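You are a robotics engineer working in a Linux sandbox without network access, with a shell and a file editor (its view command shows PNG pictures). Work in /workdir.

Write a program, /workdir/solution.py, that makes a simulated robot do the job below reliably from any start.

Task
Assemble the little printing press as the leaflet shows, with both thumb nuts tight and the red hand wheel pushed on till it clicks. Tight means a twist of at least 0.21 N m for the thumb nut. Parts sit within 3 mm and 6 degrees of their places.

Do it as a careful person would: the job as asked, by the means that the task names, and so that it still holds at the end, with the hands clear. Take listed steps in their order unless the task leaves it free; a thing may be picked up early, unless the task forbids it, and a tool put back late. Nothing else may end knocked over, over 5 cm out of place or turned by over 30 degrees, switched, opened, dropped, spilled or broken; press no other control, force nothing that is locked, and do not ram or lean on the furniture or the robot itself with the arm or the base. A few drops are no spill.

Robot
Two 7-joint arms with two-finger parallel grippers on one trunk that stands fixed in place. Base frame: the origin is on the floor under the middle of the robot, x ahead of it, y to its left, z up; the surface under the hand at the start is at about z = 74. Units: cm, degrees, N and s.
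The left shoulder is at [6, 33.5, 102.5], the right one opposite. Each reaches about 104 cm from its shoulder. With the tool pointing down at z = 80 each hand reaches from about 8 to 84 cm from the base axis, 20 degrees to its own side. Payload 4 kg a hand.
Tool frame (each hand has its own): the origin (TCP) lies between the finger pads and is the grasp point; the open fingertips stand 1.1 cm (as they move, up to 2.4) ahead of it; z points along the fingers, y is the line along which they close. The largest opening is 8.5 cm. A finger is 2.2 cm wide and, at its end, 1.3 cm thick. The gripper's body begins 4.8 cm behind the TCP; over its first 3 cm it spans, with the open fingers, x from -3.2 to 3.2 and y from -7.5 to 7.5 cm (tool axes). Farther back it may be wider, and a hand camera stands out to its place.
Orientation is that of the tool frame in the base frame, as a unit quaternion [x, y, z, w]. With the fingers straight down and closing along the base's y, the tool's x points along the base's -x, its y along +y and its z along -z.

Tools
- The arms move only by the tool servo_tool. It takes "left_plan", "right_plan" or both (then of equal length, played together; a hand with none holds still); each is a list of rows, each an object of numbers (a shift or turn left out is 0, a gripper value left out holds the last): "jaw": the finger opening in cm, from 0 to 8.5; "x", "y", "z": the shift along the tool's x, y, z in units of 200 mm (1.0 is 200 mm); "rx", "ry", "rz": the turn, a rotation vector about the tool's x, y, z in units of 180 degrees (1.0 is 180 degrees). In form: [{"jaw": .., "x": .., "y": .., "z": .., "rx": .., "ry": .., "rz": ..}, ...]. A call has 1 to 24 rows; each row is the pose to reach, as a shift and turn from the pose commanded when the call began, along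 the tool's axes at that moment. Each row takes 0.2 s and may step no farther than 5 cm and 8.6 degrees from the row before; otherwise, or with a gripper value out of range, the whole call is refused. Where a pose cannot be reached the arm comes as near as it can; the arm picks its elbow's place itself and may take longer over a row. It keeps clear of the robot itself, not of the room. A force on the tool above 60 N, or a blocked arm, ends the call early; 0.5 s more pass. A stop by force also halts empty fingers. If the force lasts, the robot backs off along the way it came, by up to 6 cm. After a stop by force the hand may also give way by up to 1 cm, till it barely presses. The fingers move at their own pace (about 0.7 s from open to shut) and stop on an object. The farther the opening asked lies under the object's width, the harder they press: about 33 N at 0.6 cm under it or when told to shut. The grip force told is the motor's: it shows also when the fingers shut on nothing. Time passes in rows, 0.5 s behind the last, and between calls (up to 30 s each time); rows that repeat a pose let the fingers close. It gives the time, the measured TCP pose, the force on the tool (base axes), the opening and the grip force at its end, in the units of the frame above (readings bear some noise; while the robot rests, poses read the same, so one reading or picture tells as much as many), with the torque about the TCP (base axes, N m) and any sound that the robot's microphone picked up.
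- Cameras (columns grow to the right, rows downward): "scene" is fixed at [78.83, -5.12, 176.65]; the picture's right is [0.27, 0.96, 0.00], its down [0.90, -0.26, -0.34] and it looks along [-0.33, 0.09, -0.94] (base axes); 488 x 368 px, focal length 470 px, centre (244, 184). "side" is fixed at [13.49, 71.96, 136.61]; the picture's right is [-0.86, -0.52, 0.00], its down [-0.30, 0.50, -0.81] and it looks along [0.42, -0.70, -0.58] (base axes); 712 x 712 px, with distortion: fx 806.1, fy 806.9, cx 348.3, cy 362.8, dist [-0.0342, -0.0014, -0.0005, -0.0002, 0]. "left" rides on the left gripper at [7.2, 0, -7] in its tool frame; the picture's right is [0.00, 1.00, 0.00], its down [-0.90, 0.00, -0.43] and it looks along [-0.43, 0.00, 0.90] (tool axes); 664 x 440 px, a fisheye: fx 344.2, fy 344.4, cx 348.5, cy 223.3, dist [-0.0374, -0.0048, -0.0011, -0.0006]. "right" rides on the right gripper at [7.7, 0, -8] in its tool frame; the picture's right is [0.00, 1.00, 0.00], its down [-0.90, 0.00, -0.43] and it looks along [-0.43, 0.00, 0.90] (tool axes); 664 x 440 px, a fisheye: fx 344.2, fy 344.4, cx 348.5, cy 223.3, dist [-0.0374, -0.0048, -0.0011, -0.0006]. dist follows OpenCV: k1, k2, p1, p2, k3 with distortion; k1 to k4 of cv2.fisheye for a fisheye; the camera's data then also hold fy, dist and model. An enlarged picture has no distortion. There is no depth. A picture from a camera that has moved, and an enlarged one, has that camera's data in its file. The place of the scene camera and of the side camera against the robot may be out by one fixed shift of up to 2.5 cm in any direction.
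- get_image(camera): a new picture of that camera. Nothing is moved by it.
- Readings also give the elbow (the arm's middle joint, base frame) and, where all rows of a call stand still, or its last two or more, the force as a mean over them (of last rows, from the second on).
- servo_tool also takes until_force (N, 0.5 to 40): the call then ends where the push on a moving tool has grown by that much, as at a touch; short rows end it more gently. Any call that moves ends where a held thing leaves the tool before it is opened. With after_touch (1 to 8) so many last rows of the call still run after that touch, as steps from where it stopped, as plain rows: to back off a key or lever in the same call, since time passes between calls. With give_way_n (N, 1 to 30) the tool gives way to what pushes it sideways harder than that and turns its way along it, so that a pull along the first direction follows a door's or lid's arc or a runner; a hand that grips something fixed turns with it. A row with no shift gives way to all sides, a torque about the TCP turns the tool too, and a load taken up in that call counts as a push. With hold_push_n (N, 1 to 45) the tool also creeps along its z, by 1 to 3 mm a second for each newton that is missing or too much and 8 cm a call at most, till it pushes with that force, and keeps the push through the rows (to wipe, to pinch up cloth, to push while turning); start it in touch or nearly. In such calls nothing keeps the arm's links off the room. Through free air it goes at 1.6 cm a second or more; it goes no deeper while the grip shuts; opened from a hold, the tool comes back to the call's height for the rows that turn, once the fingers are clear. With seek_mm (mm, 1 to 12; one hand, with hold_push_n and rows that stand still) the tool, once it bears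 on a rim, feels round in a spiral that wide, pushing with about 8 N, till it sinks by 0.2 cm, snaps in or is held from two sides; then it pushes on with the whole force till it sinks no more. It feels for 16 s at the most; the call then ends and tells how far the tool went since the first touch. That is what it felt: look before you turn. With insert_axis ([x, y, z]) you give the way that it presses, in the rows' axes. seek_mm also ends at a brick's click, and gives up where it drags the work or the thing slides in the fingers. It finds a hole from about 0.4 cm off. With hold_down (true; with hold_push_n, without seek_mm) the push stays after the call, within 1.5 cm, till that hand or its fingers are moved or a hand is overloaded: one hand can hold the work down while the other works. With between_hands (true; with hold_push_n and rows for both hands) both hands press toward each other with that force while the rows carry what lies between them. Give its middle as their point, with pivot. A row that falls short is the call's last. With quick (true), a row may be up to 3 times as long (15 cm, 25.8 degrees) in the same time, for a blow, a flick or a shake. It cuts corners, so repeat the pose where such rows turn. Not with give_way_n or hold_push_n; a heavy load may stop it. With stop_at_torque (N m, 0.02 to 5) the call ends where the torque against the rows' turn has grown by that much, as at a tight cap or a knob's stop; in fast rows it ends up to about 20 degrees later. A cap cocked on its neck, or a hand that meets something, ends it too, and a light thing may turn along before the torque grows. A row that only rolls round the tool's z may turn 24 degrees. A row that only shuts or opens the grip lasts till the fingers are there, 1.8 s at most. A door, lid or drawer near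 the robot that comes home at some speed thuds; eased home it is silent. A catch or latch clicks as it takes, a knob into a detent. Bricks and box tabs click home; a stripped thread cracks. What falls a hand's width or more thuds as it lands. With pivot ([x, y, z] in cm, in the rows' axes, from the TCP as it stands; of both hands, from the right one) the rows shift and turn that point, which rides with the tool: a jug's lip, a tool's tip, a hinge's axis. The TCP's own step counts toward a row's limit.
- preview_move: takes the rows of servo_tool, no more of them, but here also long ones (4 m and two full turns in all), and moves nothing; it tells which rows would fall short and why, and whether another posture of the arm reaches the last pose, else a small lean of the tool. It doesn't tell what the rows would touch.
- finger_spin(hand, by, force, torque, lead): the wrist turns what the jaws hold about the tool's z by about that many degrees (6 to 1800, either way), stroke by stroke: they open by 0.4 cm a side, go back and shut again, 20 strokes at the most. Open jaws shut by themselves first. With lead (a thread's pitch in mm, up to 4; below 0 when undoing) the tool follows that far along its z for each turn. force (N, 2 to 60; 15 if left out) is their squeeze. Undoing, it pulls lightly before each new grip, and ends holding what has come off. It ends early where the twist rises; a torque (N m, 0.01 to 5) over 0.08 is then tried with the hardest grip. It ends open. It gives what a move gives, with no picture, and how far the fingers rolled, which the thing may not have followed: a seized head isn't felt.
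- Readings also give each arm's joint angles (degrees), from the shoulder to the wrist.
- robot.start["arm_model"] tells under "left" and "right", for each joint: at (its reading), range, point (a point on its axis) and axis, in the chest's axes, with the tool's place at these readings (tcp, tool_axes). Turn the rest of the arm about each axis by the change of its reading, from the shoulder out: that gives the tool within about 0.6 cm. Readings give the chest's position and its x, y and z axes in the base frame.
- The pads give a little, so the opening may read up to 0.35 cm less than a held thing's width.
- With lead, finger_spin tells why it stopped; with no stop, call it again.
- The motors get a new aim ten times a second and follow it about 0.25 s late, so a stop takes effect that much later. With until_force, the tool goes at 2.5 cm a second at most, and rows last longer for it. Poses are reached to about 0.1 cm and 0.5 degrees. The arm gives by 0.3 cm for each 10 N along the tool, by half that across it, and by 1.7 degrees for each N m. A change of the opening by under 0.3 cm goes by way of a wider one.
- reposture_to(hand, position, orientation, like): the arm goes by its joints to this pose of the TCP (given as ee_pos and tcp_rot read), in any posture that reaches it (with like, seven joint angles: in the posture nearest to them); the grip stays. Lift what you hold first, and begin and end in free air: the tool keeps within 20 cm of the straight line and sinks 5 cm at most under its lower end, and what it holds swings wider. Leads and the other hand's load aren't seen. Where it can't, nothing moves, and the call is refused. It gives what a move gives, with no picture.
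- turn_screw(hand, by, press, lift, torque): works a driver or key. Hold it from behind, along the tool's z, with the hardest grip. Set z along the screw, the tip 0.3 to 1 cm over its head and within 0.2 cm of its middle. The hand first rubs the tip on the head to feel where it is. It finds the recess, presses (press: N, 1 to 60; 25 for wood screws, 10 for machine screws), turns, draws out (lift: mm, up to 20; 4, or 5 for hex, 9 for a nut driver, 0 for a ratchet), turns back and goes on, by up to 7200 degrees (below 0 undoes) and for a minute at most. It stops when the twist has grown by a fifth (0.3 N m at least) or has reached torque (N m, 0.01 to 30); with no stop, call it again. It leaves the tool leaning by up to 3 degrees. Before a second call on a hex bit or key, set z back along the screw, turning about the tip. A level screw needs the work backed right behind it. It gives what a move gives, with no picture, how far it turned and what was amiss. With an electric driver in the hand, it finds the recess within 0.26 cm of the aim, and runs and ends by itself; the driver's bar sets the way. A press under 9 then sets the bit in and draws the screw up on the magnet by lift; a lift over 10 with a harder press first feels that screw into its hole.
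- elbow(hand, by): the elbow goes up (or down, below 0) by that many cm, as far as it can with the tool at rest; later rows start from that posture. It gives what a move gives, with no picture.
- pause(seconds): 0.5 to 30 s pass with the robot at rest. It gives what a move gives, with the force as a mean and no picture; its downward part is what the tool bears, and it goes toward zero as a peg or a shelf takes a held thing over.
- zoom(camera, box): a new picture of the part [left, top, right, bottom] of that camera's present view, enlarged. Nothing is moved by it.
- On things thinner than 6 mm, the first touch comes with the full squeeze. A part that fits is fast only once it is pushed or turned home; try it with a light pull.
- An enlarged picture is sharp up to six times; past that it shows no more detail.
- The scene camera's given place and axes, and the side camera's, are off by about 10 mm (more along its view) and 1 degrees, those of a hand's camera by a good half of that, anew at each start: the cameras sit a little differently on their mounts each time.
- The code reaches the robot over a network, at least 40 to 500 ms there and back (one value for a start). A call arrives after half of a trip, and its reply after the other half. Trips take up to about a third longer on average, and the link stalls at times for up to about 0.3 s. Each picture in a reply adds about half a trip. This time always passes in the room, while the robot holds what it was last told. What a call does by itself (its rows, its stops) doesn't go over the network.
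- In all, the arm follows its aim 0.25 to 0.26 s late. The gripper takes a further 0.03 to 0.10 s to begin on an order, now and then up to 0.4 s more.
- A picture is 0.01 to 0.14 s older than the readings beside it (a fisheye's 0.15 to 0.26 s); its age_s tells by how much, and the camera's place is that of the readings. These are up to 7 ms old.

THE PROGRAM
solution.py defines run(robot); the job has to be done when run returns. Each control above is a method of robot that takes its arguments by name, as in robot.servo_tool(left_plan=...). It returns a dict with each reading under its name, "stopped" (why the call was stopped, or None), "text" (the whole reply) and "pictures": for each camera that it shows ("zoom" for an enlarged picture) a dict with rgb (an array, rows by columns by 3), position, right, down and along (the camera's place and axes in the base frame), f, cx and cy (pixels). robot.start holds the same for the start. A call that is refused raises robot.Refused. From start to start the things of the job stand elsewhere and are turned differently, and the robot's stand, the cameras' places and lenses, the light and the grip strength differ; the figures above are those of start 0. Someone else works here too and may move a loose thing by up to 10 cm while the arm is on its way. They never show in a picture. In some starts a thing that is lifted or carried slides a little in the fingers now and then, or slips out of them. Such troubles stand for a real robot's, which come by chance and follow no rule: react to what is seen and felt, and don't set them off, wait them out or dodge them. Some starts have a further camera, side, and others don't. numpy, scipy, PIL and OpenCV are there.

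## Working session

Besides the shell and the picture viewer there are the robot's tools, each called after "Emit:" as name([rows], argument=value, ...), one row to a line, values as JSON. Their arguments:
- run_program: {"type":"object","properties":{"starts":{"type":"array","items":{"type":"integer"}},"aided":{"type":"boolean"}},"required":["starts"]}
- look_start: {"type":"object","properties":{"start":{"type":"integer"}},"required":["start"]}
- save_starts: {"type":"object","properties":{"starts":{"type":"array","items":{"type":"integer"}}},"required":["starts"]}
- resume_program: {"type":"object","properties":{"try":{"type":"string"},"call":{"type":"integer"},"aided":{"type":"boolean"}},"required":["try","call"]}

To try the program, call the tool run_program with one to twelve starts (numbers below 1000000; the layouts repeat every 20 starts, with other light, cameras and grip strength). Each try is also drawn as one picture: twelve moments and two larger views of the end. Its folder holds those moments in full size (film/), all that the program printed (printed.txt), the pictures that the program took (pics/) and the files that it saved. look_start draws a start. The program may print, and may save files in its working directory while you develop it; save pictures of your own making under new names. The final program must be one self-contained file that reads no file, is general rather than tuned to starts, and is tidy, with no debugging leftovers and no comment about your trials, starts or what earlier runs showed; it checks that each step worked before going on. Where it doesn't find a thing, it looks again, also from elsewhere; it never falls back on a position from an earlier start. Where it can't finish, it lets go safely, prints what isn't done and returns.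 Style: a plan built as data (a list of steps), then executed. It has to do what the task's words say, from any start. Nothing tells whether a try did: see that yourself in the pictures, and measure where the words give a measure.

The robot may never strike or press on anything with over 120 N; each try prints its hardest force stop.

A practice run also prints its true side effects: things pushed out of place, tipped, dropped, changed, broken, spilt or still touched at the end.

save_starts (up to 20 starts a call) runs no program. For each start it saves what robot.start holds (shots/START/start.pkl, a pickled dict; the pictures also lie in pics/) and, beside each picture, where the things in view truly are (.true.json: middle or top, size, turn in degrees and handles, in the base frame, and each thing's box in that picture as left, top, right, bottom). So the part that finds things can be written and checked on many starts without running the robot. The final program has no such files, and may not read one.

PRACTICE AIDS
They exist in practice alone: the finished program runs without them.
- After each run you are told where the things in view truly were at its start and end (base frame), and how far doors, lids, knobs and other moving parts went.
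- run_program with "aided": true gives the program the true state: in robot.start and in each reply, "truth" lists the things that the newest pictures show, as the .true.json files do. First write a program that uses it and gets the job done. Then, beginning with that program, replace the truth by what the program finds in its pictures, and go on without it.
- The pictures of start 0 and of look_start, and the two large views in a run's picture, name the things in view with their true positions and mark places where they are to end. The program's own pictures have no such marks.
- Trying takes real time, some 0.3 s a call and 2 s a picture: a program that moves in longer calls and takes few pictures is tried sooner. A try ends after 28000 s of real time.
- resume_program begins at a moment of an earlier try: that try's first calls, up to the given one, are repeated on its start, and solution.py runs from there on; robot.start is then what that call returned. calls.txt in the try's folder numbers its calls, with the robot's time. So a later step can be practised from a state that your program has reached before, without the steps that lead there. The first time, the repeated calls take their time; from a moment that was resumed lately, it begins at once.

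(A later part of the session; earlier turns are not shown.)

```bash
cd /workdir && sed -n 520,1000p solution.py
```

```text
    ranked = []
    for axes, heights in guesses:
        outlines = []
        for view in views:
            index = shape.visible(axes.T @ (view.eye - centre))
            index = index[np.linspace(0, len(index) - 1, 70).astype(int)]
            outlines.append((shape.points[index] @ axes.T, shape.tangents[index] @ axes.T))
        for height in heights:
            place, scores = np.r_[centre[:2], height], 0.0
            for view, responses, (points, tangents) in zip(views, maps, outlines):
                rays = points + place - view.eye
                spots = view.eye + rays * (centre[2] - view.eye[2]) / rays[:, 2:]
                cells = np.rint((spots - grid.points[0, 0])[:, :2] / cell).astype(int)
                across = np.cross(rays, tangents)
                bins = np.rint(np.arctan2(across[:, 1], across[:, 0]) * 8 / np.pi).astype(int) % 8
                flat = (bins * grid.shape[0] + cells[:, 0]) * grid.shape[1] + cells[:, 1]
                scores = scores + responses.take(flat[:, None] + flat_slides, mode="clip").mean(0)
            ranked.append((scores.max(), pose(place + np.r_[slides[scores.argmax()] * cell, 0], axes)))
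    return [T for _, T in sorted(ranked, key=lambda pair: -pair[0])]


def likeness(part, T, views):
    """How much speaks for a part at a pose in all, with the benefit of the doubt for standing upright,
    and the share of its edges and colour that does."""
    body = part.shape.pieces[0]
    inner = apply(T, 0.4 * body.mean(0) + 0.6 * body)
    shares = []
    for view in views:
        board = view.arm.board * np.median(view.rgb[::8, ::8, 1]) / view.arm.board[1]
        colours = sample(view.rgb, view.project(np.r_[inner, (inner + T[:3, 3]) / 2])[None])
        shares.append(np.any([coloured(colours, board, name) for name in part.hues], axis=0).mean())
    agreed = agreement(part.shape, T, views) * min(1.0, 0.4 + 1.5 * np.mean(shares))
    share = agreed.sum() / max(len(agreed), 0.3 * part.shape.sharp.sum())
    return (agreed - 0.3).sum() * share * (1.1 if tilt(part.top(T)) < 10 else 1.0), share


def levelled(part, T, views):
    """The pose with the part lying quite flat, if it nearly does and the pictures allow that."""
    ups = [T[:3, :3] @ apply(twin, side) for twin in part.twins for side in (UP, *part.sides)]
    up = min(ups, key=tilt)
    flat = fit(part.shape, pose(T[:3, 3], (aligning(up, UP) @ T)[:3, :3]), views, (0.12, 0.08, 0.06), NO_TILTING)
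    return flat if tilt(up) < 8 and support(part.shape, flat, views) > support(part.shape, T, views) - 0.15 else T


def identify(part, views, centre, levels, scope, possible):
    """Finds a part near the centre, resting on one of the levels: upright, on another side, or aslant.
    Gives its pose and how well that is borne out."""
    def weigh(poses):
        return [(*likeness(part, T, views), T) for T in poses if possible(part, T, 0.25)]

    ranked = [(-np.inf, 0.0, pose(centre))]
    for ups in part.attitudes():
        guesses = []
        for up in ups:
            heights = np.array(levels) - (part.shape.corners @ up).min()
            guesses += [((turn("z", yaw) @ aligning(up, UP))[:3, :3], heights) for yaw in part.yaws(up)]
        hits = islice((T for T in search(part.shape, views, centre, guesses, scope) if possible(part, T, 0.45)), 8)
        hits = [fit(part.shape, T, views, (0.35, 0.25), (0, 0, 0, 20, 20, 0)) for T in hits]
        ranked += weigh(fit(part.shape, T, views, (0.2, 0.12, 0.08, 0.06)) for T in hits)
        ranked += weigh(fit(part.shape, T, views, (0.3, 0.3, 0.2, 0.2, 0.12, 0.08, 0.06))
                        for T in max(ranked, key=lambda hit: hit[0])[2] @ np.array(HALF_TURNS))
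        _, score, T = max(ranked, key=lambda hit: hit[0])
        if score > part.sure:
            break
    return levelled(part, part.righted(T, views), views), score


class Clutter:
    """Where whole pictures show bare ground, and so where loose things may be."""

    def __init__(self, views, board):
        self.grid = Grid(apply(board, (4, 0, 0)), (34, 62), 0.2)
        self.maps = []
        for view in views:
            bare = self.grid.laid(view, coloured(view.rgb, board_colour(view, board), "ground")) > 0.5
            self.maps.append((view.eye, np.pad(self.grid.seen(view) * np.where(bare, 2, 1).astype(np.uint8), 1)))

    def at(self, points):
        """Which points may lie inside something: pictures show them, but none shows bare ground behind."""
        origin, shown = self.grid.points[0, 0], np.zeros(len(points), np.uint8)
        for eye, kinds in self.maps:
            rays = points - eye
            spots = eye + rays * (origin[2] - eye[2]) / np.minimum(rays[:, 2:], -0.5)
            cells = np.rint((spots - origin)[:, :2] / self.grid.cell).astype(int) + 1
            shown = np.maximum(shown, kinds[tuple(cells.clip(0, np.array(kinds.shape) - 1).T)])
        return shown == 1

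    def cost(self, points):
        """A cost for how many of a hand's points may strike loose things."""
        count = self.at(points[points[:, 2] < self.grid.points[0, 0, 2] + 6.5]).sum()
        return 0.5 * count + 3 * max(count - 5, 0)

# --------------------------------------------------------------------------------------- the press

def press_frame():
    """The green casting: base, slotted cheeks, bed rests, studs and pins. Its x runs along the rollers,
    away from the robot, and its y along the bed."""
    pieces = [box((-6, 6), (-9.5, 9.5), (0, 0.7))]
    for i, j in product((-1, 1), repeat=2):
        cheek = (3.62 * i, 4.8 * i)
        pin = [(9.83, 0.39), (12.26, 0.39), (12.36, 0.31)] if i == j else \
              [(9.83, 0.38), (10.52, 0.38), (10.67, 0.23)]
        pieces += [
            prism(cheek, [(0.666 * j, 0.7), (4.2 * j, 0.7), (2.89 * j, 9.83), (0.9 * j, 9.83), (0.666 * j, 9.61)]),
            box(cheek, (0.45 * j, 0.666 * j), (0.7, 7.18)),
            box((2.93 * i, 3.38 * i), (6.13 * j, 7.06 * j), (4.12, 4.52)),
            lathe(pin, centre=(4.2 * i, 2 * j, 0), sides=16)]
    for i in (-1, 1):
        pieces += [box((3.62 * i, 4.8 * i), (-0.45, 0.45), (0.7, 2.33)),
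                   box((-3.38, 3.38), (6.13 * i, 7.06 * i), (0.7, 4.12))]
    return Shape(pieces, [(oblong((-5.88, -5.06), (-2.2, 2.2), 0.7), UP)], 0.3)


def roller(body, shoulder, near_end, journal):
    """A roller, from the half lengths of its body and shoulders, its near end and its journals' radius."""
    def rod(start, end, radius, bevel):
        return lathe([(start, radius - bevel), (start + bevel, radius),
                      (end - bevel, radius), (end, radius - bevel)], "x")
    return Shape([rod(-body, body, 1.4, 0.08), rod(-shoulder, shoulder, 0.8, 0.1),
                  rod(near_end, 5.0, journal, 0.16)])


def flange(side):
    """One of the two flanges between which a bearing straddles its cheek."""
    outline = [(1.03, 0.79), (0.66, 0.79), (0.66, -0.33), (0.89, -0.49), (1.03, -0.49)]
    return np.array([(side * x, y, z) for y in (-0.98, 0.98) for x, z in outline])


def long_leaves(view, T):
    """How much of the spot where the fern's longest leaves belong is darker than the spot opposite."""
    leaves = box(np.arange(-0.8, 0.3, 0.1), np.arange(1.0, 1.45, 0.1), [0.7])[None]
    spots, mirrored = (view.shades(apply(at, leaves)) for at in (T, T @ turn("z", 180)))
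    return np.mean(spots < 0.8 * np.median(mirrored))


def pocket_rim(view, T):
    """How much of the rim of the bed's pocket shows as a dark line; glare may wash out part of it."""
    circle = lathe([(0, 1)], sides=40)
    rim = circle / abs(circle).max(1, keepdims=True) * (1.88, 2.07, 0)
    crossings = apply(T, rim[:, None] * np.linspace(0.65, 1.2, 12)[:, None] + (0, POCKET_Y, 0.55))
    shades = view.shades(crossings)
    dark = shades.min(1) < 0.94 * shades[:, [0, -1]].min(1)
    return np.where(view.sees(crossings[:, 0]) & view.sees(crossings[:, -1]), dark, UNSEEN).mean()


BOARD_LEVEL, BOARD_THICKNESS, POCKET_Y = 74.6, 0.6, -5.61
UNSEEN = 0.15                   # the share of an emblem that is taken to show where it cannot be seen
FRAME = press_frame()
BOARD = Shape([box((-12, 20), (-39, 39), (-BOARD_THICKNESS, 0))], spacing=0.8)
CRADLES = Shape([box((x - 0.5, x + 0.5), (y - 1.6, y + 1.6), (0, 2.1)) for x in (-6.2, 2.2) for y in (-17, 17)]
                + [box((-7.9, -4.0), (-26.5, -23.5), (0, 1.9)), box((-7.3, -5.7), (-28, -22), (0, 1.5))], spacing=2.0)
CRADLED = Shape([box((-10, 4), (y - 2, y + 2), (0, 3.7)) for y in (-17, 17)]
                + [box((-7.5, -3.7), (-28.2, -21.8), (0, 6.3))], spacing=5.0)
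LEAFLET = Shape([apply(turn("z", 90), prism((-22, 22), [(0.3, 0), (-19.5, 0), (-11, 27), (-8.2, 27)]))], spacing=5.0)
STEEL = roller(2.82, 3.4, -5.0, 0.4)
RUBBER = roller(2.9, 3.47, -7.4, 0.6)
BED = Shape([box((-2.8, 2.8), (-8.8, 8.8), (-0.55, 0.55))],
            [(oblong((-1.88, 1.88), (POCKET_Y - 2.07, POCKET_Y + 2.07), 0.55), UP)])
FERN = Shape([box((-1.8, 1.8), (-2, 2), (-0.7, 0.7))], spacing=0.12)
BEARING = Shape([flange(-1), flange(1), box((-0.72, 0.72), (-0.55, 0.55), (-0.79, 0.79))], spacing=0.1)
PLATE = Shape([box((-5.2, 5.2), (-2.9, 2.9), (-0.5, 0.5))],
              [(lathe([(0.5 * k, 0.466)], centre=(4.2 * i, 2 * j, 0), sides=16), k * UP)
               for i, j, k in product((-1, 1), repeat=3)])
NUT = Shape([lathe([(-0.36, 1.5), (0.85, 1.5)], sides=12), lathe([(-0.85, 0.8), (-0.36, 0.8)], sides=24)],
            [(lathe([(0.85 * k, 0.44)], sides=20), k * UP) for k in (-1, 1)], 0.12)
WHEEL = Shape([lathe([(-1.6, 2.7), (-1.4, 2.9), (-0.4, 2.9), (-0.2, 2.7)], "x", sides=48),
               lathe([(-0.2, 1.1), (1.6, 1.1)], "x")],
              [(lathe([(1.6, 0.64)], "x", sides=20), X)])

STILL, DOWN = np.eye(4), turn("y", 180)
HALF_TURNS = [STILL] + [turn(axis, 180) for axis in "xyz"]
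LEAST_PURCHASE, MOST_LEAN = 0.4, 62


@dataclass(eq=False)
class Grip:
    """A way of holding a part."""
    across: np.ndarray          # the direction in which the fingers close
    width: float
    depths: tuple               # how far the fingertips may go past the centre, the best first
    centre: tuple = (0, 0, 0)
    cost: float = 0.0
    up: tuple = (0, 0, 1)       # the side from which the hand comes, unless it leans
    narrowest: float = np.inf   # the least opening that counts as a hold, if well under the width

    def hands(self, corners, asides):
        """The tool's poses in the axes of a part with these corners, each with its cost."""
        square = pose(self.centre, np.c_[np.cross(self.up, self.across), self.across, np.negative(self.up)])
        for lean, side, (rank, depth), aside in product(range(0, 360, 15), (0, 180), enumerate(self.depths), asides):
            hand = square @ turn("y", lean) @ turn("z", side)
            if depth - ((corners - self.centre) @ hand[:3, 2]).min() > LEAST_PURCHASE:
                yield (hand @ shift(aside, 0, depth - fingertip(self.width)),
                       self.cost + rank + 12 * max(0, -0.2 - depth) + 10 * abs(aside))

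    def holds_at(self, opening):
        """Whether fingers that stopped at this opening have the part between them."""
        return min(self.narrowest, self.width - 0.4) < opening < self.width + 0.4


@dataclass(eq=False)
class Part:
    """A kind of loose part: how it looks, how it may lie and how it can be held."""
    name: str
    shape: Shape
    colour: str                 # the colour by which it is spotted from afar ...
    patch: tuple                # ... and the size of that patch
    hues: tuple                 # the colours that its body may show from near by
    grips: list
    twins: tuple = (STILL,)     # the turns that leave its shape the same
    sides: tuple = ()           # its directions, other than z, that may point up as it lies
    axle: str = ""              # the axis about which it is round
    emblem: Callable = None     # measures, for a view and a pose, a mark on top that tells its twins apart
    sure: float = 0.6           # the score at which it counts as recognised
    sinks: float = 0.0          # the depth of the pocket that it may sit in

    @property
    def equals(self):
        """The turns of the part that make no difference to the press."""
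        return self.twins if self.emblem is None else self.twins[:1]

    def attitudes(self):
        """Which of its directions may point up, in groups from the usual to the rare."""
        yield [UP]
        if self.sides:
            yield self.sides
        z = np.linspace(-0.995, 0.995, 200)
        around = np.arange(200) * np.pi * (3 - np.sqrt(5))
        ups = np.c_[np.sqrt(1 - z ** 2) * np.cos(around), np.sqrt(1 - z ** 2) * np.sin(around), z]
        if self.axle:
            lean = np.radians(np.arange(10, 180, 10))
            ups = np.roll(np.c_[np.sin(lean), 0 * lean, np.cos(lean)], "xyz".index(self.axle) + 1, axis=1)
        yield [up for up in ups if np.ptp(self.shape.corners @ up) < 8.5
               and all(tuple(up.round(3)) >= tuple(apply(T, up).round(3)) for T in self.twins)]

    def yaws(self, up):
        """The headings worth trying when this direction of the part points up."""
        if self.axle and abs(up["xyz".index(self.axle)]) > 0.999:
            return np.arange(0, 30, 7.5)
        half = any(apply(T, up) @ up > 0.999 for T in self.twins[1:])
        return np.arange(0, 180 if half else 360, min(12.0, 40 / self.shape.radius))

    def righted(self, T, views):
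        """Of the poses that look the same, the one that stands most nearly upright or shows the emblem."""
        def shown(twin):
            view = max(views, key=lambda view: unit(view.eye - twin[:3, 3]) @ twin[:3, 2])
            return self.emblem(view, twin) if unit(view.eye - twin[:3, 3]) @ twin[:3, 2] > 0.2 else UNSEEN

        if self.axle == "x":
            return T @ turn("x", np.degrees(np.arctan2(-T[2, 1], T[2, 2])))
        return max((T @ twin for twin in self.twins), key=(lambda twin: twin[2, 2]) if self.emblem is None else shown)

    def unrolled(self, T, reference):
        """The same pose, but turned about a level axle just as the reference is."""
        if self.axle == "x":
            return pose(T[:3, 3], (aligning(reference[:3, 0], T[:3, 0]) @ reference)[:3, :3])
        return T

    def nearest(self, seat, T):
        """Of the ways in which it can sit at a place, the one nearest to a pose."""
        return min((seat @ twin for twin in self.equals), key=lambda twin: angle(twin, T))

    def skew(self, a, b):
        """The angle by which two of its poses differ, as far as that matters to the press."""
        if self.axle:
            return min(tilt(np.roll((inv(a) @ b @ twin)[:3, k], 2 - k))
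                       for k in ["xyz".index(self.axle)] for twin in self.equals)
        return min(angle(a, b @ twin) for twin in self.equals)

    def rough_grips(self, T):
        """Level grips across the part as it lies, good only for moving it to a better spot."""
        directions = [apply(turn("z", yaw), X) @ T[:3, :3] for yaw in range(0, 180, 15)]
        widths = [np.ptp(self.shape.corners @ across) for across in directions]
        return [Grip(across, width, (0.4, 0.0, -0.3), cost=8 + 15 * (width - min(widths)), up=T[2, :3], narrowest=0.8)
                for across, width in zip(directions, widths) if width < min(7.0, min(widths) + 2.0)]

    def top(self, T):
        """The direction of the part that ought to point up, as near to doing so as its symmetry allows."""
        return max(((T @ twin)[:3, 2] for twin in self.equals), key=lambda top: top[2])

    def rests(self, T, hand, width):
        """The directions of the part that a hand which took it from this pose can have up when laying it
        down, each with a cost, the best first: flat, tipped so that it falls upright, or just as it was."""
        def height(ups):
            return -(self.shape.corners @ ups.T).min(0)

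        top, back = self.top(T) @ T[:3, :3], -hand[:3, 2]
        flats = np.unique([apply(twin, up).round(6) for twin in self.twins for up in (UP, *self.sides)], axis=0)
        arc = np.radians(np.arange(0, 71, 5))[:, None]
        arc = unit(np.cos(arc) * top + np.sin(arc) * unit(back - back @ top * top))
        tipped = [arc[k] for k in (6, 9, 12) if (np.diff(height(arc[:k + 2])) > 0).all()]
        fingers, tops = apply(hand, hand_points(width)), np.array(self.equals)[:, :3, 2]
        options = [(tilt(self.top(T)) + 10, T[2, :3])]
        for up, cost in [*((up, 0) for up in flats), *((up, 40) for up in tipped)]:
            lean, wrong = np.degrees(np.arccos(np.clip([back @ up, (tops @ up).max()], -1, 1)))
            if lean < MOST_LEAN and (fingers @ up).min() + height(up) > 0.03:
                options.append((wrong + cost + lean / 20, up))
        return sorted(options, key=lambda option: option[0])


STEEL_ROLLER = Part("steel roller", STEEL, "grey", (5.4, 2.2), ("grey", "white"),
                    [Grip(Y, 2.8, (0.8, 0.55), (x, 0, 0), abs(x)) for x in (0, -1, 1)],
                    (STILL, turn("z", 180)), axle="x")
PRESS_BED = Part("press bed", BED, "white", (17, 5), ("white", "grey"),
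                 [Grip(X, 5.6, (0.3, 0.05), (0, y, 0), cost)
                  for y, cost in ((5.8, 0), (-5.8, 1), (7.4, 4), (-7.4, 6), (0, 0))],
                 HALF_TURNS, (X,), emblem=pocket_rim, sure=0.66)
FERN_BLOCK = Part("fern block", FERN, "green", (1.6, 1.6), ("green", "grey", "ground"),
                  [Grip(X, 3.6, (-0.05, 0.4, -0.27, -0.5, -0.8)), Grip(Y, 4.0, (-0.05, 0.4, -0.27, -0.5, -0.8), cost=1),
                   Grip(UP, 1.4, (0.0, -0.8), up=X)],
                  HALF_TURNS, (X, Y), emblem=long_leaves, sure=0.68, sinks=0.45)
RUBBER_ROLLER = Part("rubber roller", RUBBER, "black", (5.4, 2.4), ("black",),
                     [Grip(Y, 2.8, (0.8, 0.55), (x, 0, 0), abs(x)) for x in (0, -1, 1)], axle="x")
BRASS_BEARING = Part("bearing", BEARING, "yellow", (1.5, 1.5), ("yellow",),
                     [Grip(X, 2.1, (0.4, -0.17, -0.35)), Grip(Y, 2.0, (0.4, 0.1, -0.17, -0.35)),
                      Grip(UP, 1.6, (0.4, -0.17, -0.35), up=X)],
                     (STILL, turn("z", 180)), (-UP, X, Y), sure=0.72)
TOP_PLATE = Part("top plate", PLATE, "yellow", (10, 5.4), ("yellow",),
                 [Grip(Y, 5.8, (0.25, 0.05), (x, 0, 0), abs(x)) for x in (0, -1.5, 1.5, -3, 3)], HALF_TURNS, (Y,))
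THUMB_NUT = Part("thumb nut", NUT, "black", (2.1, 2.1), ("black",),
                 [Grip(apply(turn("z", yaw), Y), 2.9, (0.5, 0.25, -0.1, -0.45), (0, 0, 0.25))
                  for yaw in range(0, 180, 30)],
                 [turn("z", yaw) for yaw in range(0, 360, 30)], (-UP, X), "z", sure=0.7)
HAND_WHEEL = Part("hand wheel", WHEEL, "red", (4.6, 2.0), ("red",),
                  [Grip(apply(T, Y), 5.8, (0.75, 0.45, 0.15, -0.2, -0.5), (-0.9, 0, 0), up=apply(T, UP))
                   for T in (turn("x", roll) for roll in range(0, 180, 30))],
                  [turn("x", roll) for roll in range(0, 360, 30)], (X, -X), "x")

# ---------------------------------------------------------------------------------------- the arms

FINGER = Shape([prism((-1.15, 1.15), [(0, 0), (1.35, 0), (1.6, -3.3), (0, -3.3)]),
                prism((-1.5, 1.5), [(0, -3.3), (1.6, -3.3), (3.3, -4.5), (3.3, -6.5), (0, -6.5)])], spacing=0.4)
PALM = Shape([box((-3.2, 3.2), (-3.8, 3.8), (-6.4, -5.0))], spacing=2.0)
HAND = Shape([PALM.corners, box((-2, 2), (-7.2, 7.2), (-10, -5.0)),
              lathe([(-6.4, 3.8), (-12, 3.8), (-13, 4.7), (-24, 4.7)], sides=16),
              box((5.7, 9.7), (-2, 2), (-10.5, -5.8)), box((-6.5, 6), (-2.5, 2.5), (-13, -9))], spacing=0.7)
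ALL_OPENINGS = (0.0, 3.0, 6.0, 8.5)
JOINT_ROOM = 8


def fingertip(opening):
    """How far the fingertips stand ahead of the TCP; they swing on an arc as they close."""
    return 2.4 - 5.72 * (0.9947 - np.sqrt(1 - (opening / 11.44 - 0.1028) ** 2))


def finger_poses(opening):
    return [turn("z", side) @ shift(0, opening / 2, fingertip(opening)) for side in (0, 180)]


@lru_cache(maxsize=None)
def hand_points(*openings):
    """Points of the hand, with the fingers at each of the openings."""
    fingers = [apply(T, np.r_[FINGER.points, FINGER.corners]) for opening in openings for T in finger_poses(opening)]
    return np.vstack([HAND.points, *fingers])


@lru_cache(maxsize=None)
def sparse_hand_points(opening):
    """Fewer points of the hand, with the fingers open and a little less so."""
    fingers = [apply(T, FINGER.points[::3]) for gap in (opening - 0.6, opening) for T in finger_poses(gap)]
    return np.vstack([HAND.points[::10], *fingers])


def polyline(stations, shares):
    """The points at these shares of the way along a line through the stations."""
    along = np.r_[0, np.cumsum(norm(np.diff(stations, axis=0), axis=1))]
    return np.transpose([np.interp(shares * along[-1], along, values) for values in np.transpose(stations)])


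def length(stations):
    return norm(np.diff(stations, axis=0), axis=1).sum()


def route(start, goal, step=4.0, swing=7.5, long_way=False, via=()):
    """Poses from start to goal, straight or by way of some places, turning the short or the long way round."""
    change = goal @ inv(start)
    yaw = heading(change)
    lean = rotvec(turn("z", -yaw) @ change)
    if long_way:
        yaw -= np.copysign(360, yaw)
    stations = [start[:3, 3], *[(x, y, goal[2, 3]) for x, y in via], goal[:3, 3]]
    count = int(np.ceil(max(length(stations) / step, np.hypot(yaw, np.degrees(norm(lean))) / swing, 1)))
    shares = np.arange(1, count + 1) / count
    return [pose(position, spin(UP * np.radians(share * yaw)) @ spin(share * lean) @ start[:3, :3])
            for share, position in zip(shares, polyline(stations, shares))]


@dataclass
class Way:
    """A planned move of an arm: up, across and down."""
    arm: "Arm"
    legs: list
    joints: np.ndarray          # the joint angles at its end
    parks_first: bool = False


class Terrain:
    """The height of whatever stands on the table, on a fine grid."""
    CELL, CORNER, SIZE = 0.1, np.array([0.0, -85.0]), (1200, 1700)

    def __init__(self, level, bodies=()):
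        self.height = np.full(self.SIZE, level, np.float32)
        for shape, T in bodies:
            corners = self.cells(apply(T, shape.corners))
            cells = np.mgrid[corners[0].min():corners[0].max() + 1, corners[1].min():corners[1].max() + 1]
            xy = (cells.reshape(2, -1).T + 0.5) * self.CELL + self.CORNER
            above = np.c_[xy, np.full(len(xy), 200.0)]
            tops = 200 - shape.entries(apply(inv(T), above), -T[2:3, :3])
            np.maximum.at(self.height, self.cells(xy), tops.astype(np.float32))

    def cells(self, points):
        return tuple(((points[:, :2] - self.CORNER) / self.CELL).astype(int).clip(0, np.array(self.SIZE) - 1).T)

    def under(self, points):
        return self.height[self.cells(points)]

    def clearance(self, points, beside=0.0):
        """How far the points stay above everything, even when nudged aside."""
        nudges = [(0, 0, 0)] + [(x, y, 0) for x, y in product((-beside, beside), repeat=2) if beside]
        return min((points[:, 2] - self.under(points + nudge)).min() for nudge in nudges)

    def clears(self, points, above=0.0, beside=0.0):
        return self.clearance(points, beside) >= above

    def flight(self, poses, body, floor, low):
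        """The poses, raised on gentle slopes till the body's points are above the floor and clear of
        everything. A low flight also comes down wherever it can."""
        heights = np.array(poses)[:, 2, 3]
        needed = heights + [max(floor - points[:, 2].min(), 1.0 - self.clearance(points, 1.0))
                            for points in (apply(T, body) for T in poses)]
        rows = np.arange(len(poses))
        lowest = (needed - 2.4 * (abs(rows - rows[:, None]) - 1).clip(0)).max(1)
        if low:
            heights = np.maximum(heights[0] - 2.4 * rows, heights[-1] - 2.4 * rows[::-1])
        return [pose((*T[:2, 3], z), T[:3, :3]) for T, z in zip(poses, np.maximum(heights, lowest))]


class Arm:
    """One arm with its gripper and camera."""

    def __init__(self, robot, name, readings):
        self.robot, self.name, self.readings = robot, name, readings
        self.side, self.sounds = 1 if name == "left" else -1, []
        self.parked = self.steadied = None
        model = robot.start["arm_model"][name]
        chest = pose(robot.start["chest position"], np.transpose(robot.start["chest axes"]))
        self.zero, (self.low, self.high) = np.array(model["at"]), np.transpose(model["range"])
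        self.pivots, self.axes = apply(chest, model["point"]), unit(np.array(model["axis"]) @ chest[:3, :3].T)
        self.home = chest @ pose(model["tcp"], Rotation.from_matrix(np.transpose(model["tool_axes"])).as_matrix())
        self.lens = robot.start["pictures"][name]
        self.stated_mount = self.mount = inv(self.pose) @ camera_pose(self.lens)

    def reading(self, key):
        return np.array(self.readings[f"{self.name}_{key}"], float)

    @property
    def pose(self):
        return pose(self.reading("ee_pos"), Rotation.from_quat(self.reading("tcp_rot")).as_matrix())

    @property
    def joints(self):
        return self.reading("joint angles")

    @property
    def gap(self):
        return float(self.reading("finger_gap"))

    def forward(self, joints):
        """The tool's pose and the Jacobian at these joint angles."""
        T, pivots, axes = np.eye(4), [], []
        for pivot, axis, change in zip(self.pivots, self.axes, np.radians(joints - self.zero)):
            pivots.append(apply(T, pivot))
            axes.append(T[:3, :3] @ axis)
            R = spin(axis * change)
            T = T @ pose(pivot - R @ pivot, R)
        T = T @ self.home
        return T, np.hstack([np.cross(axes, T[:3, 3] - np.array(pivots)) / 30, axes]).T

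    def room(self, joints):
        """How far the nearest joint is from its stop."""
        return min((joints - self.low).min(), (self.high - joints).min())
```

```bash
cd /workdir && sed -n 1000,1480p solution.py
```

```text
    def follow(self, joints, poses):
        """The least room left to the joints along the poses, and their angles at the end."""
        room, excused = np.inf, min(self.room(joints), 0) - 8
        for goal in poses:
            for _ in range(8):
                T, J = self.forward(joints)
                error = np.r_[(goal - T)[:3, 3] / 30, cv2.Rodrigues(goal[:3, :3] @ T[:3, :3].T)[0][:, 0]]
                if norm(error) < 4e-3:
                    break
                joints = joints + np.degrees(J.T @ np.linalg.solve(J @ J.T + 1e-4 * np.eye(6), error))
            else:
                return -np.inf, joints
            room = min(room, self.room(joints))
            if room < excused:
                break
        return room, joints

    def reaches(self, goal):
        """A quick test that the wrist is within reach of the shoulder and well ahead of the trunk."""
        wrist = apply(goal @ inv(self.home), self.pivots[5])
        upper, lower = norm(self.pivots[3] - self.pivots[1]), norm(self.pivots[5] - self.pivots[3])
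        return 0.34 < norm(wrist - self.pivots[1]) / (upper + lower) < 0.99 and wrist[0] > self.pivots[1, 0] + 5

    def command(self, control, **arguments):
        """Calls one of the robot's controls and keeps what it read and heard."""
        reply = getattr(self.robot, control)(**arguments)
        self.readings.update(reply)
        if control != "pause":
            self.steadied = None
        if reply.get("heard"):
            self.sounds.append(reply["heard"])
        return reply

    def servo(self, rows, **options):
        return self.command("servo_tool", **{f"{self.name}_plan": rows}, **options)

    def play(self, poses, jaw=None, **options):
        """Runs through the poses; returns the last reply. Short moves count from the tool's steadied
        pose, so that the scatter of one move is not carried into the next."""
        for batch in (poses[first:first + 22] for first in range(0, len(poses), 22)):
            origin = self.pose if self.steadied is None else self.steadied
            lead_in = route(origin, batch[0], 4.8, 8.4)[:-1]
            if len(lead_in) > 2:
                raise Setback(f"the {self.name} arm has fallen short of its way")
            rows = []
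            for T in inv(origin) @ np.array(lead_in + batch):
                values = np.r_[T[:3, 3] / 20, rotvec(T) / np.pi].tolist()
                rows.append(dict(zip(("x", "y", "z", "rx", "ry", "rz"), values)))
                if jaw is not None:
                    rows[-1]["jaw"] = float(jaw)
            reply = self.servo(rows, **options)
            if reply["stopped"]:
                break
            if apart(origin, batch[-1]) < 3 and apart(self.pose, batch[-1]) < 0.3 and angle(self.pose, batch[-1]) < 1.2:
                self.steadied = between(batch[-1], self.pose, 0.4)
        return reply

    def move(self, goal, step=2.0, **options):
        return self.play(route(self.pose, goal, step), **options)

    def settle(self, goal, tolerance=0.04):
        """Moves to a pose near by and takes out what error is left."""
        for _ in range(4):
            if apart(self.pose, goal) < tolerance and angle(self.pose, goal) < 0.3:
                break
            self.travel([route(self.pose, goal, 1.0)], exact=True, until_force=10)
        if apart(self.pose, goal) > 0.8:
            raise Setback(f"the {self.name} arm has fallen short of its goal")

    def roll(self, degrees, rows=2):
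        """Turns the hand about its own axis; above zero is the way that tightens."""
        self.servo([{"rz": degrees * min(k, rows - 1) / (rows - 1) / 180} for k in range(1, rows + 1)])

    def set_jaw(self, opening):
        self.servo([{"jaw": float(np.clip(opening, 0, 8.5))}])

    def way(self, goal, terrain, body, floor, start=None, via=(), low=False):
        """Plans a way to the goal, with the body's points clear of the terrain and above the floor
        on the way across; None if there is none."""
        T, joints = start or (self.pose, self.joints)
        needed = min(JOINT_ROOM, self.room(joints) - 8)
        for long_way in (False, True) if self.reaches(goal) else ():
            if self.room(self.follow(joints, route(T, goal, 12, 30, long_way))[1]) > JOINT_ROOM:
                across = terrain.flight([T, *route(T, goal, long_way=long_way, via=via)], body, floor, low)
                legs = [route(T, across[0], 2.5), across[1:], route(across[-1], goal, 2.5)]
                room, end = self.follow(joints, [at for leg in legs for at in leg[::-2][::-1]])
                if room > needed and self.room(end) > JOINT_ROOM:
                    return Way(self, legs, end)
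        return None

    def travel(self, legs, jaw=None, exact=False, **options):
        """Runs through the legs, on which nothing should be touched."""
        for leg in legs:
            if exact or apart(self.pose, leg[-1]) > 0.3 or angle(self.pose, leg[-1]) > 1 or len(leg) > 2:
                reply = self.play(leg, jaw, **options)
                if reply["stopped"]:
                    raise Setback(f"the {self.name} arm was stopped: {reply['stopped']}")

    def aimed(self, target, sight, distance, yaw, pitch):
        """The tool's pose from which the camera, pitched from straight down and turned by the yaw,
        has the target along the line of sight."""
        camera_lean = np.degrees(np.arccos(self.stated_mount[2, 2]))
        axes = (turn("z", yaw) @ turn("y", camera_lean - pitch) @ DOWN)[:3, :3]
        return pose(target - distance * unit(np.array(sight, float)) - axes @ self.mount[:3, 3], axes)

    def view_of(self, picture, bodies=()):
        """A picture of this arm's camera as a view in which the hand and the bodies hide things."""
        tool = pose(self.pose[:3, 3], (camera_pose(picture) @ inv(self.stated_mount))[:3, :3])
        hand = [(PALM, tool), *[(FINGER, tool @ T) for T in finger_poses(self.gap)]]
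        return View(picture, self, tool, hand, bodies)

    def look(self, target=None, radius=0.0, bodies=(), settled=False):
        """The camera's whole picture or, with a target, an enlarged one of that radius round it."""
        if not settled:
            self.command("pause", seconds=0.5)
        if target is None:
            return self.view_of(self.robot.get_image(camera=self.name)["pictures"][self.name], bodies)
        point = apply(inv(self.pose @ self.mount), target)
        size = np.array(self.lens["rgb"].shape[1::-1])
        half = int(np.clip(self.lens["f"] * np.arctan(radius / norm(point)), 30, size.min() // 2 - 1))
        middle = to_pixels(self.lens, point).clip(half, size - half).astype(int)
        reply = self.robot.zoom(camera=self.name, box=np.r_[middle - half, middle + half].tolist())
        return self.view_of(reply["pictures"]["zoom"], bodies)


# --------------------------------------------------------------------------------------- the bench

CLEAR_HEIGHT = 112
PARKING_JOINTS = [-25, 0, 0, 90, 0, 85, 25]
# For the left arm, mirrored for the right one: (yaw, pitch) of the camera, and sets of (x, y, yaw).
CALIBRATION_VIEWS = ((-90, 52), (-90, 2), (-180, 25), (-270, 25), (-60, 45), (-135, 10), (-120, 45))
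OUTLOOKS = (((48, 41, -90), (48, 13, -90)),
            ((40, 30, -180), (56, 36, -270), (54, 4, -270), (36, 8, -90)))


@dataclass
class Find:
    """A part seen at a pose, with the enlarged and the whole pictures of it."""
    part: Part
    pose: np.ndarray
    views: list
    wholes: list


class Bench:
    """What is known about the work on the table, and the ways of looking at it."""

    def __init__(self, robot):
        readings = dict(robot.start)
        self.arms = [Arm(robot, name, readings) for name in ("left", "right")]
        self.robot, self.scene_error = robot, STILL
        self.frame = self.board = self.leaflet = self.active = self.reference = None
        self.seated, self.survey, self.recent = [], [], []
        self.terrain = self.skyline = Terrain(101)

    @property
    def press(self):
        """The frame and the parts seated in it, as shapes with their poses."""
        return [(FRAME, self.frame)] + [(part.shape, self.frame @ T) for part, T in self.seated]

    def remap(self):
        """Maps what stands on the table; ways also keep clear of what may still lie in the cradles."""
        level = self.board[2, 3] - BOARD_THICKNESS
        bodies = [(BOARD, self.board), (CRADLES, self.board), (LEAFLET, self.leaflet)] + self.press
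        self.terrain, self.skyline = Terrain(level, bodies), Terrain(level, bodies + [(CRADLED, self.board)])

    def way(self, arm, goal, start=None, laden=None, via=()):
        """A way for an empty hand, or for one with these points of hand and load. A load is carried
        low, so that it has not far to fall."""
        if laden is None:
            return arm.way(goal, self.skyline, hand_points(*ALL_OPENINGS), BOARD_LEVEL + 7.5, start)
        return arm.way(goal, self.skyline, laden, BOARD_LEVEL + 3.3, start, via, low=True)

    def ways(self, goal):
        """Ways to a goal for an empty hand: for the arm at work from where it is, then for either
        arm from its parking place."""
        arms = sorted(self.arms, key=lambda arm: (arm is not self.active, -arm.side * goal[1, 3]))
        for arm, start in [(arm, None) for arm in arms if arm is self.active] + [(arm, arm.parked) for arm in arms]:
            way = self.way(arm, goal, start)
            if way:
                way.parks_first = start is not None
                yield way

    def go(self, way, opening):
        """Takes an empty hand along a way; the fingers move only where they are clear of everything."""
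        arm, (up, across, down) = way.arm, way.legs
        if way.parks_first and arm is self.active:
            self.park(arm)
        self.use(arm)
        arm.travel([up])
        arm.travel([across], opening)
        if abs(arm.gap - opening) > 0.3:
            arm.set_jaw(opening)
        arm.travel([down])

    def way_round(self, arm, goal, laden):
        """A way for a loaded hand that passes over the press, and by the table's edge, as little as it can."""
        def cost(via):
            stations = np.array([ends[0], *via, ends[1]])
            x, y, _ = polyline(stations, np.linspace(0, 1, 60)).T
            over = (abs(x) < 7) & (abs(y) < 11)
            return length(stations) * np.mean(1 + 8 * over + 6 * (over & (abs(y) < 4.5)) + 2 * (x < -9))

        direct = self.way(arm, goal, laden=laden)
        if not direct:
            return None
        ends = apply(inv(self.frame), [arm.pose[:3, 3], goal[:3, 3]]) * (1, 1, 0)
        posts = box((-8, 0, 9.5), (-13, 0, 13), [0])
        via = min((via for count in range(4) for via in permutations(posts, count)), key=cost)
        via = [apply(self.frame, post)[:2] for post in via]
        return self.way(arm, goal, laden=laden, via=via) or direct

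    def park(self, arm):
        """Raises an arm and takes it to its own side, in a posture with room on every joint."""
        arm.travel([route(arm.pose, shift(z=max(0, CLEAR_HEIGHT - arm.pose[2, 3])) @ arm.pose)])
        place = np.array([34, 48 * arm.side, CLEAR_HEIGHT])
        for _ in range(4):
            try:
                arm.command("reposture_to", hand=arm.name, position=place.tolist(), orientation=[1, 0, 0, 0],
                            like=PARKING_JOINTS)
                break
            except self.robot.Refused:
                upright = aligning(arm.pose[:3, 2], -UP)[:3, :3] @ arm.pose[:3, :3]
                arm.move(pose(0.7 * arm.pose[:3, 3] + 0.3 * (place + 8 * UP), upright), 4.0)
        else:
            raise Setback(f"the {arm.name} arm cannot be parked")
        arm.parked, self.active = (arm.pose, arm.joints), None

    def use(self, arm):
        """Gives the room over the table to one arm, or to none."""
        if self.active not in (arm, None):
            self.park(self.active)
        self.active = arm

    def visit(self, arm, goals):
        """Takes the open hand to the first of the goals that is free and within reach."""
        goals = list(goals)
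        for start, goal in product((None, arm.parked) if arm is self.active else (None,), goals):
            free = self.terrain.clears(apply(goal, hand_points(*ALL_OPENINGS)), 1.5, 1.0)
            way = free and self.way(arm, goal, start)
            if way:
                way.parks_first = start is not None
                self.go(way, 8.5)
                return True
        return False

    def overview(self):
        """The fixed camera's picture of the table, with both arms out of the way."""
        self.use(None)
        self.arms[0].command("pause", seconds=0.5)
        picture = self.robot.get_image(camera="scene")["pictures"]["scene"]
        return View(picture, None, self.scene_error @ camera_pose(picture))

    def look_round(self, outlooks):
        """Takes whole pictures of the table from above."""
        self.survey, self.recent = [], []
        for arm in sorted(self.arms, key=lambda arm: arm is not self.active):
            for x, y, yaw in outlooks:
                target = np.array([x, y * arm.side, BOARD_LEVEL])
                if self.visit(arm, (arm.aimed(target, -UP, height, (yaw + swing) * arm.side, 13)
                                    for swing in (0, 180, -30, 30) for height in (43, 47, 38))):
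                    self.survey.append(arm.look())

    def prepare(self):
        """Finds the frame, the board and the leaflet, and calibrates the cameras."""
        for arm in self.arms:
            self.park(arm)
        for outlooks in OUTLOOKS:
            self.look_round(outlooks)
            self.board = self.frame = frame_among(self.survey, Grid((48, 0, BOARD_LEVEL + 0.7), (32, 50), 0.4))
            if self.frame is not None:
                behind = Grid(apply(self.frame, (22, 0, -0.3)), (12, 40), 0.25)
                self.leaflet = leaflet_in(self.survey, behind, self.frame)
                if self.leaflet is not None:
                    break
        else:
            raise Setback("the press frame and its leaflet are not to be seen")
        self.remap()
        for arm in sorted(self.arms, key=lambda arm: arm is not self.active):
            self.calibrate(arm)
        self.board = fit(BOARD, self.frame, self.survey, (1.5, 1.0, 0.6, 0.3), (0, 0, 1e6, 1e9, 1e9, 0))
        self.remap()
        view = self.overview()
        seen = frame_among([view], Grid(self.board[:3, 3], (16, 20), 0.4))
        seen = self.board if seen is None else pose(seen[:3, 3], self.board[:3, :3])
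        self.scene_error = self.board @ inv(fit(BOARD, seen, [view], (3, 2, 1.5, 1, 0.6), (0, 0, 0, 1e6, 1e6, 0)))

    def calibrate(self, arm):
        """Finds where the arm's camera really sits, from views of the frame from several sides."""
        views, seen = [], []
        for yaw, pitch in CALIBRATION_VIEWS:
            centre = apply(self.frame, (0, 0, 3))
            sight = apply(turn("z", yaw * arm.side) @ turn("y", -pitch), -UP)
            if not self.visit(arm, (arm.aimed(centre, sight, distance, yaw * arm.side, pitch + 7)
                                    for distance in (29, 34))):
                continue
            view = arm.look(centre, 13.5 if views else 16)
            T, score = frame_in(view, self.frame)
            if score > 0.55:
                views.append(view)
                seen.append(T)
                self.frame = shift(*T[:2, 3], BOARD_LEVEL) @ turn("z", heading(T))
            if len(views) < 4:
                continue
            equations = np.vstack([np.c_[np.eye(3), -view.camera[:3, :3]] for view in views])
            solution = np.linalg.lstsq(equations, np.hstack([T[:3, 3] for T in seen]), rcond=None)[0]
            arm.mount = arm.stated_mount @ pose(solution[3:])
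            T = fit(FRAME, pose(solution[:3], self.frame[:3, :3]), views,
                    (0.5, 0.4, 0.3, 0.2, 0.12, 0.08, 0.06), calibrate=True)
            if min(support(FRAME, T, [view]) for view in views) > 0.5:
                arm.board = np.median([board_colour(view, T) for view in views], axis=0)
                self.frame = shift(*T[:3, 3]) @ turn("z", heading(T))
                return self.remap()
            arm.mount = arm.stated_mount
        raise Setback(f"the {arm.name} camera could not be calibrated")

    def viewpoints(self, arm, target, radius, taken):
        """Poses from which to look at a place, the least hidden by the press first, all well away
        from the views already taken."""
        rim, now, goals = target + lathe([(0, min(radius, 3.0))], sides=8), arm.pose, []
        for lean, bearing in product((18, 30), range(0, 360, 45)):
            sight = apply(turn("z", bearing) @ turn("y", lean), -UP)
            if any(sight @ unit(target - view.eye) > np.cos(np.radians(30)) for view in taken):
                continue
            hidden = sum(shape.hides(apply(inv(T), target - 25 * sight), apply(inv(T), rim)).sum()
                         for shape, T in self.press)
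            for farther, swing in product((0, 6, 14), (0, 45, -45, 90, -90, 180)):
                yaw = heading(now @ DOWN) + swing
                ahead = np.degrees(np.arcsin(apply(turn("z", -yaw), sight)[0]))
                goal = arm.aimed(target, sight, 20 + radius * 0.7 + farther, yaw, np.clip(ahead + 8, 8, 35))
                cost = 3 * hidden + farther + abs(swing) / 20 + 0.1 * apart(goal, now) + 40 * (1 + sight[2])
                goals.append((cost, goal))
        return [goal for _, goal in sorted(goals, key=lambda pair: pair[0])]

    def close_views(self, first, target, radius, margin=2.5, taken=()):
        """Enlarged pictures of a place from two new sides, by the first arm if it can; whole ones are kept too."""
        views, self.recent = [], []
        for _ in range(2):
            if not any(self.visit(arm, self.viewpoints(arm, target, radius, [*taken, *views]))
                       for arm in sorted(self.arms, key=lambda arm: arm is not first)):
                return []
            first = self.active
            views.append(first.look(target, radius + margin, self.press))
            self.recent.append(first.look(bodies=self.press + [(LEAFLET, self.leaflet)], settled=True))
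        return views

    def examine(self, part, place, scope):
        """Looks closely at a place; gives the part if it lies within the scope of it. What is doubtful
        or off the middle is looked at again."""
        offset = place[1] - self.frame[1, 3] / 2
        arm = self.active if self.active and abs(offset) < 4 else self.arms[int(offset < 0)]
        views = []
        for again in range(3):
            views = self.close_views(arm, place, part.shape.radius, scope + 0.7, views[:1])
            if not views:
                return None
            T, score = identify(part, views, place, self.levels(place, scope), scope, self.possible)
            if score < part.sure - 0.28 or any(other is part and apart(self.frame @ seat, T) < 1
                                               for other, seat in self.seated):
                return None
            moved = norm((T[:3, 3] - place)[:2])
            if (score > part.sure - 0.08 and moved < 2.2) or (again and moved < 0.3 and score > part.sure - 0.18):
                for view in self.recent:
                    view.blockers.append((part.shape, T))
                return Find(part, T, views, list(self.recent))
            place, scope = T[:3, 3], 1.8
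        return None

    def possible(self, part, T, slack):
        """Whether a part could lie at a pose without sinking into the table, the board or the press."""
        corners, core = apply(T, part.shape.corners), apply(shift(z=part.sinks) @ T, 0.6 * part.shape.corners)
        on_board = BOARD.holds(apply(inv(self.board), corners) * (1, 1, 0) - (0, 0, BOARD_THICKNESS / 2), 0.2)
        return (corners[:, 2] > self.board[2, 3] - BOARD_THICKNESS * ~on_board - slack - 0.1).all() and \
            not any(shape.holds(apply(inv(at), core), slack).any() for shape, at in self.press)

    def levels(self, place, scope):
        """The heights of the surfaces on which something near a place may rest."""
        heights = self.terrain.under(place + box(*[np.arange(-scope, scope + 0.1, 0.4)] * 2, [0]))
        heights = np.r_[heights, np.repeat(self.board[2, 3] + np.array([-BOARD_THICKNESS, 0, 0.6]), 3)]
        bins, counts = np.unique(np.rint(heights / 0.6), return_counts=True)
        return [np.median(heights[np.rint(heights / 0.6) == k]) for k in bins[counts > 2]]

    def leads(self, part, near, lost):
        """Places worth a look, each with its scope: where the part was last known unless it was lost
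        there, where the table has changed since the step began, and where the part's colour shows."""
        grid = Grid(apply(self.board, (4, 0, 1.3)), (27, 58), 0.3)
        if near is not None:
            if not lost:
                yield near, 1.8
            spots = grid.points.reshape(-1, 3)
            spots = np.c_[spots[:, :2], self.terrain.under(spots) + 0.8]
            yield from ((place, 3.0) for place in changes(self.reference, self.overview(), spots, near)[:5])
        tried = []
        for outlooks in (None, *OUTLOOKS):
            if outlooks:
                self.look_round(outlooks)
            for _ in range(3 if outlooks else 2):
                places = sightings(part, self.survey + self.recent, grid, self.board,
                                   self.press + [(LEAFLET, self.leaflet)])
                places = [place for place in places if all(norm(place - other) > 2 for other in tried)][:1]
                tried += places
                yield from ((place, 1.8) for place in places)

    def locate(self, part, near=None, lost=False):
        """Examines one lead after another until the part is found."""
        for place, scope in self.leads(part, near, lost):
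            found = self.examine(part, place, scope)
            if found:
                return found
        raise DeadEnd(f"the {part.name} is not to be seen")

    def forget(self, part, T):
        """Blanks a part that has been taken away in the pictures at hand."""
        for view in self.survey + self.recent:
            view.blockers.append((part.shape, T))

    def refit_frame(self, views, part, at):
        """Measures the loose frame anew in pictures that also show a part at some pose; tells whether
        it still stands about where it did."""
        views = [view.among([*self.press[1:], (part.shape, at)]) for view in views]
        T = fit(FRAME, self.frame, views, (0.4, 0.25, 0.12, 0.08, 0.06), (1, 1, 60, 1e6, 1e6, 50))
        score = support(FRAME, T, views)
        if score > 0.35:
            self.frame = T
        return score > 0.35

    def frame_near(self, views, scope):
        """How well the frame's best pose within the scope of where it stood is borne out, and that pose."""
        yaws = np.linspace(-4, 4, 31) * scope
        guesses = [((self.frame @ turn("z", yaw))[:3, :3], [self.frame[2, 3]]) for yaw in yaws]
        fits = []
        for T in [self.frame] + search(FRAME, views, apply(self.frame, (0, 0, 1)), guesses, scope)[:4]:
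            views = [view.among([(part.shape, T @ seat) for part, seat in self.seated]) for view in views]
            T = fit(FRAME, T, views, (0.6, 0.4, 0.25, 0.12, 0.08), (0, 0, 1e4, 1e7, 1e7, 0))
            fits.append((support(FRAME, T, views, 0.08 + 0.005 * scope), T))
        return max(fits, key=lambda pair: pair[0])

    def find_frame(self, arm):
        """Looks for the frame closely where it stood; failing that, widely and then closely again."""
        for scope in (1.5, 12.0, 1.5):
            views = self.close_views(arm, apply(self.frame, (0, 0, 3)), 9 + scope)
            score, T = self.frame_near(views, scope) if views else (0, self.frame)
            if score > 0.35:
                self.frame = T
                self.remap()
                if scope < 2:
                    return
        raise Setback("the press frame is not to be seen")

# ----------------------------------------------------------------------------------------- the job

SPARE_OPENING, NARROW_OPENING, LET_GO_OPENING = 1.4, 0.6, 1.0
IN_PLACE, IN_LINE = 0.25, 4.5
THREAD_PITCH_MM, TIGHTENING_TWIST, TIGHT_ENOUGH = 1.25, 0.3, 0.27
# Guesses at how a part has slid in the fingers, (aside, out, pitch, roll), and at how it has missed its seat.
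SLIDES = sorted(product((0, -0.4, 0.4), (0, 0.3, 0.6, 1.0), (0, -7, 7), (0, -8, 8)),
                key=lambda slide: norm(np.divide(slide, (0.3, 0.5, 6, 6))))[:40]
SLIDES += [*product((-0.8, 0.8, -1.3, 1.3), [0], [0], [0]), *product([0], (0, 0.4), (-14, 14, -22, 22), [0])]
MISSEATINGS = [(0, STILL), (0.5, STILL),
               *[(0.25, turn(axis, lean)) for axis, lean in product("xy", (-6, 6))],
               *[(0.3, shift(0.4 * x, 0.4 * y) @ turn("y", -9 * x) @ turn("x", 9 * y))
                 for x, y in ((1, 0), (-1, 0), (0, 1), (0, -1))],
               *[(0, shift(y=side * y)) for y, side in product(np.arange(0.5, 3.1, 0.5), (-1, 1))]]


@dataclass
class Step:
    """One line of the leaflet, or a last look at one."""
    words: str
    part: Part
    seat: np.ndarray            # the part's place, in the axes of what carries it
    entry: float                # how far before that place it first meets the press
    action: str = "set_in"      # how it is put there, unless it is there already ...
    finish: str = "confirm"     # ... and what is done once it has been let go
    enough: float = IN_PLACE    # how near to its place it must be for that
    nicety: float = None        # for a part that can be straightened, how far off it may lie before it is
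    carrier: "Step" = None      # the step that seats what carries it, if that is not the frame
    way_in: tuple = (0, 0, -1)
```

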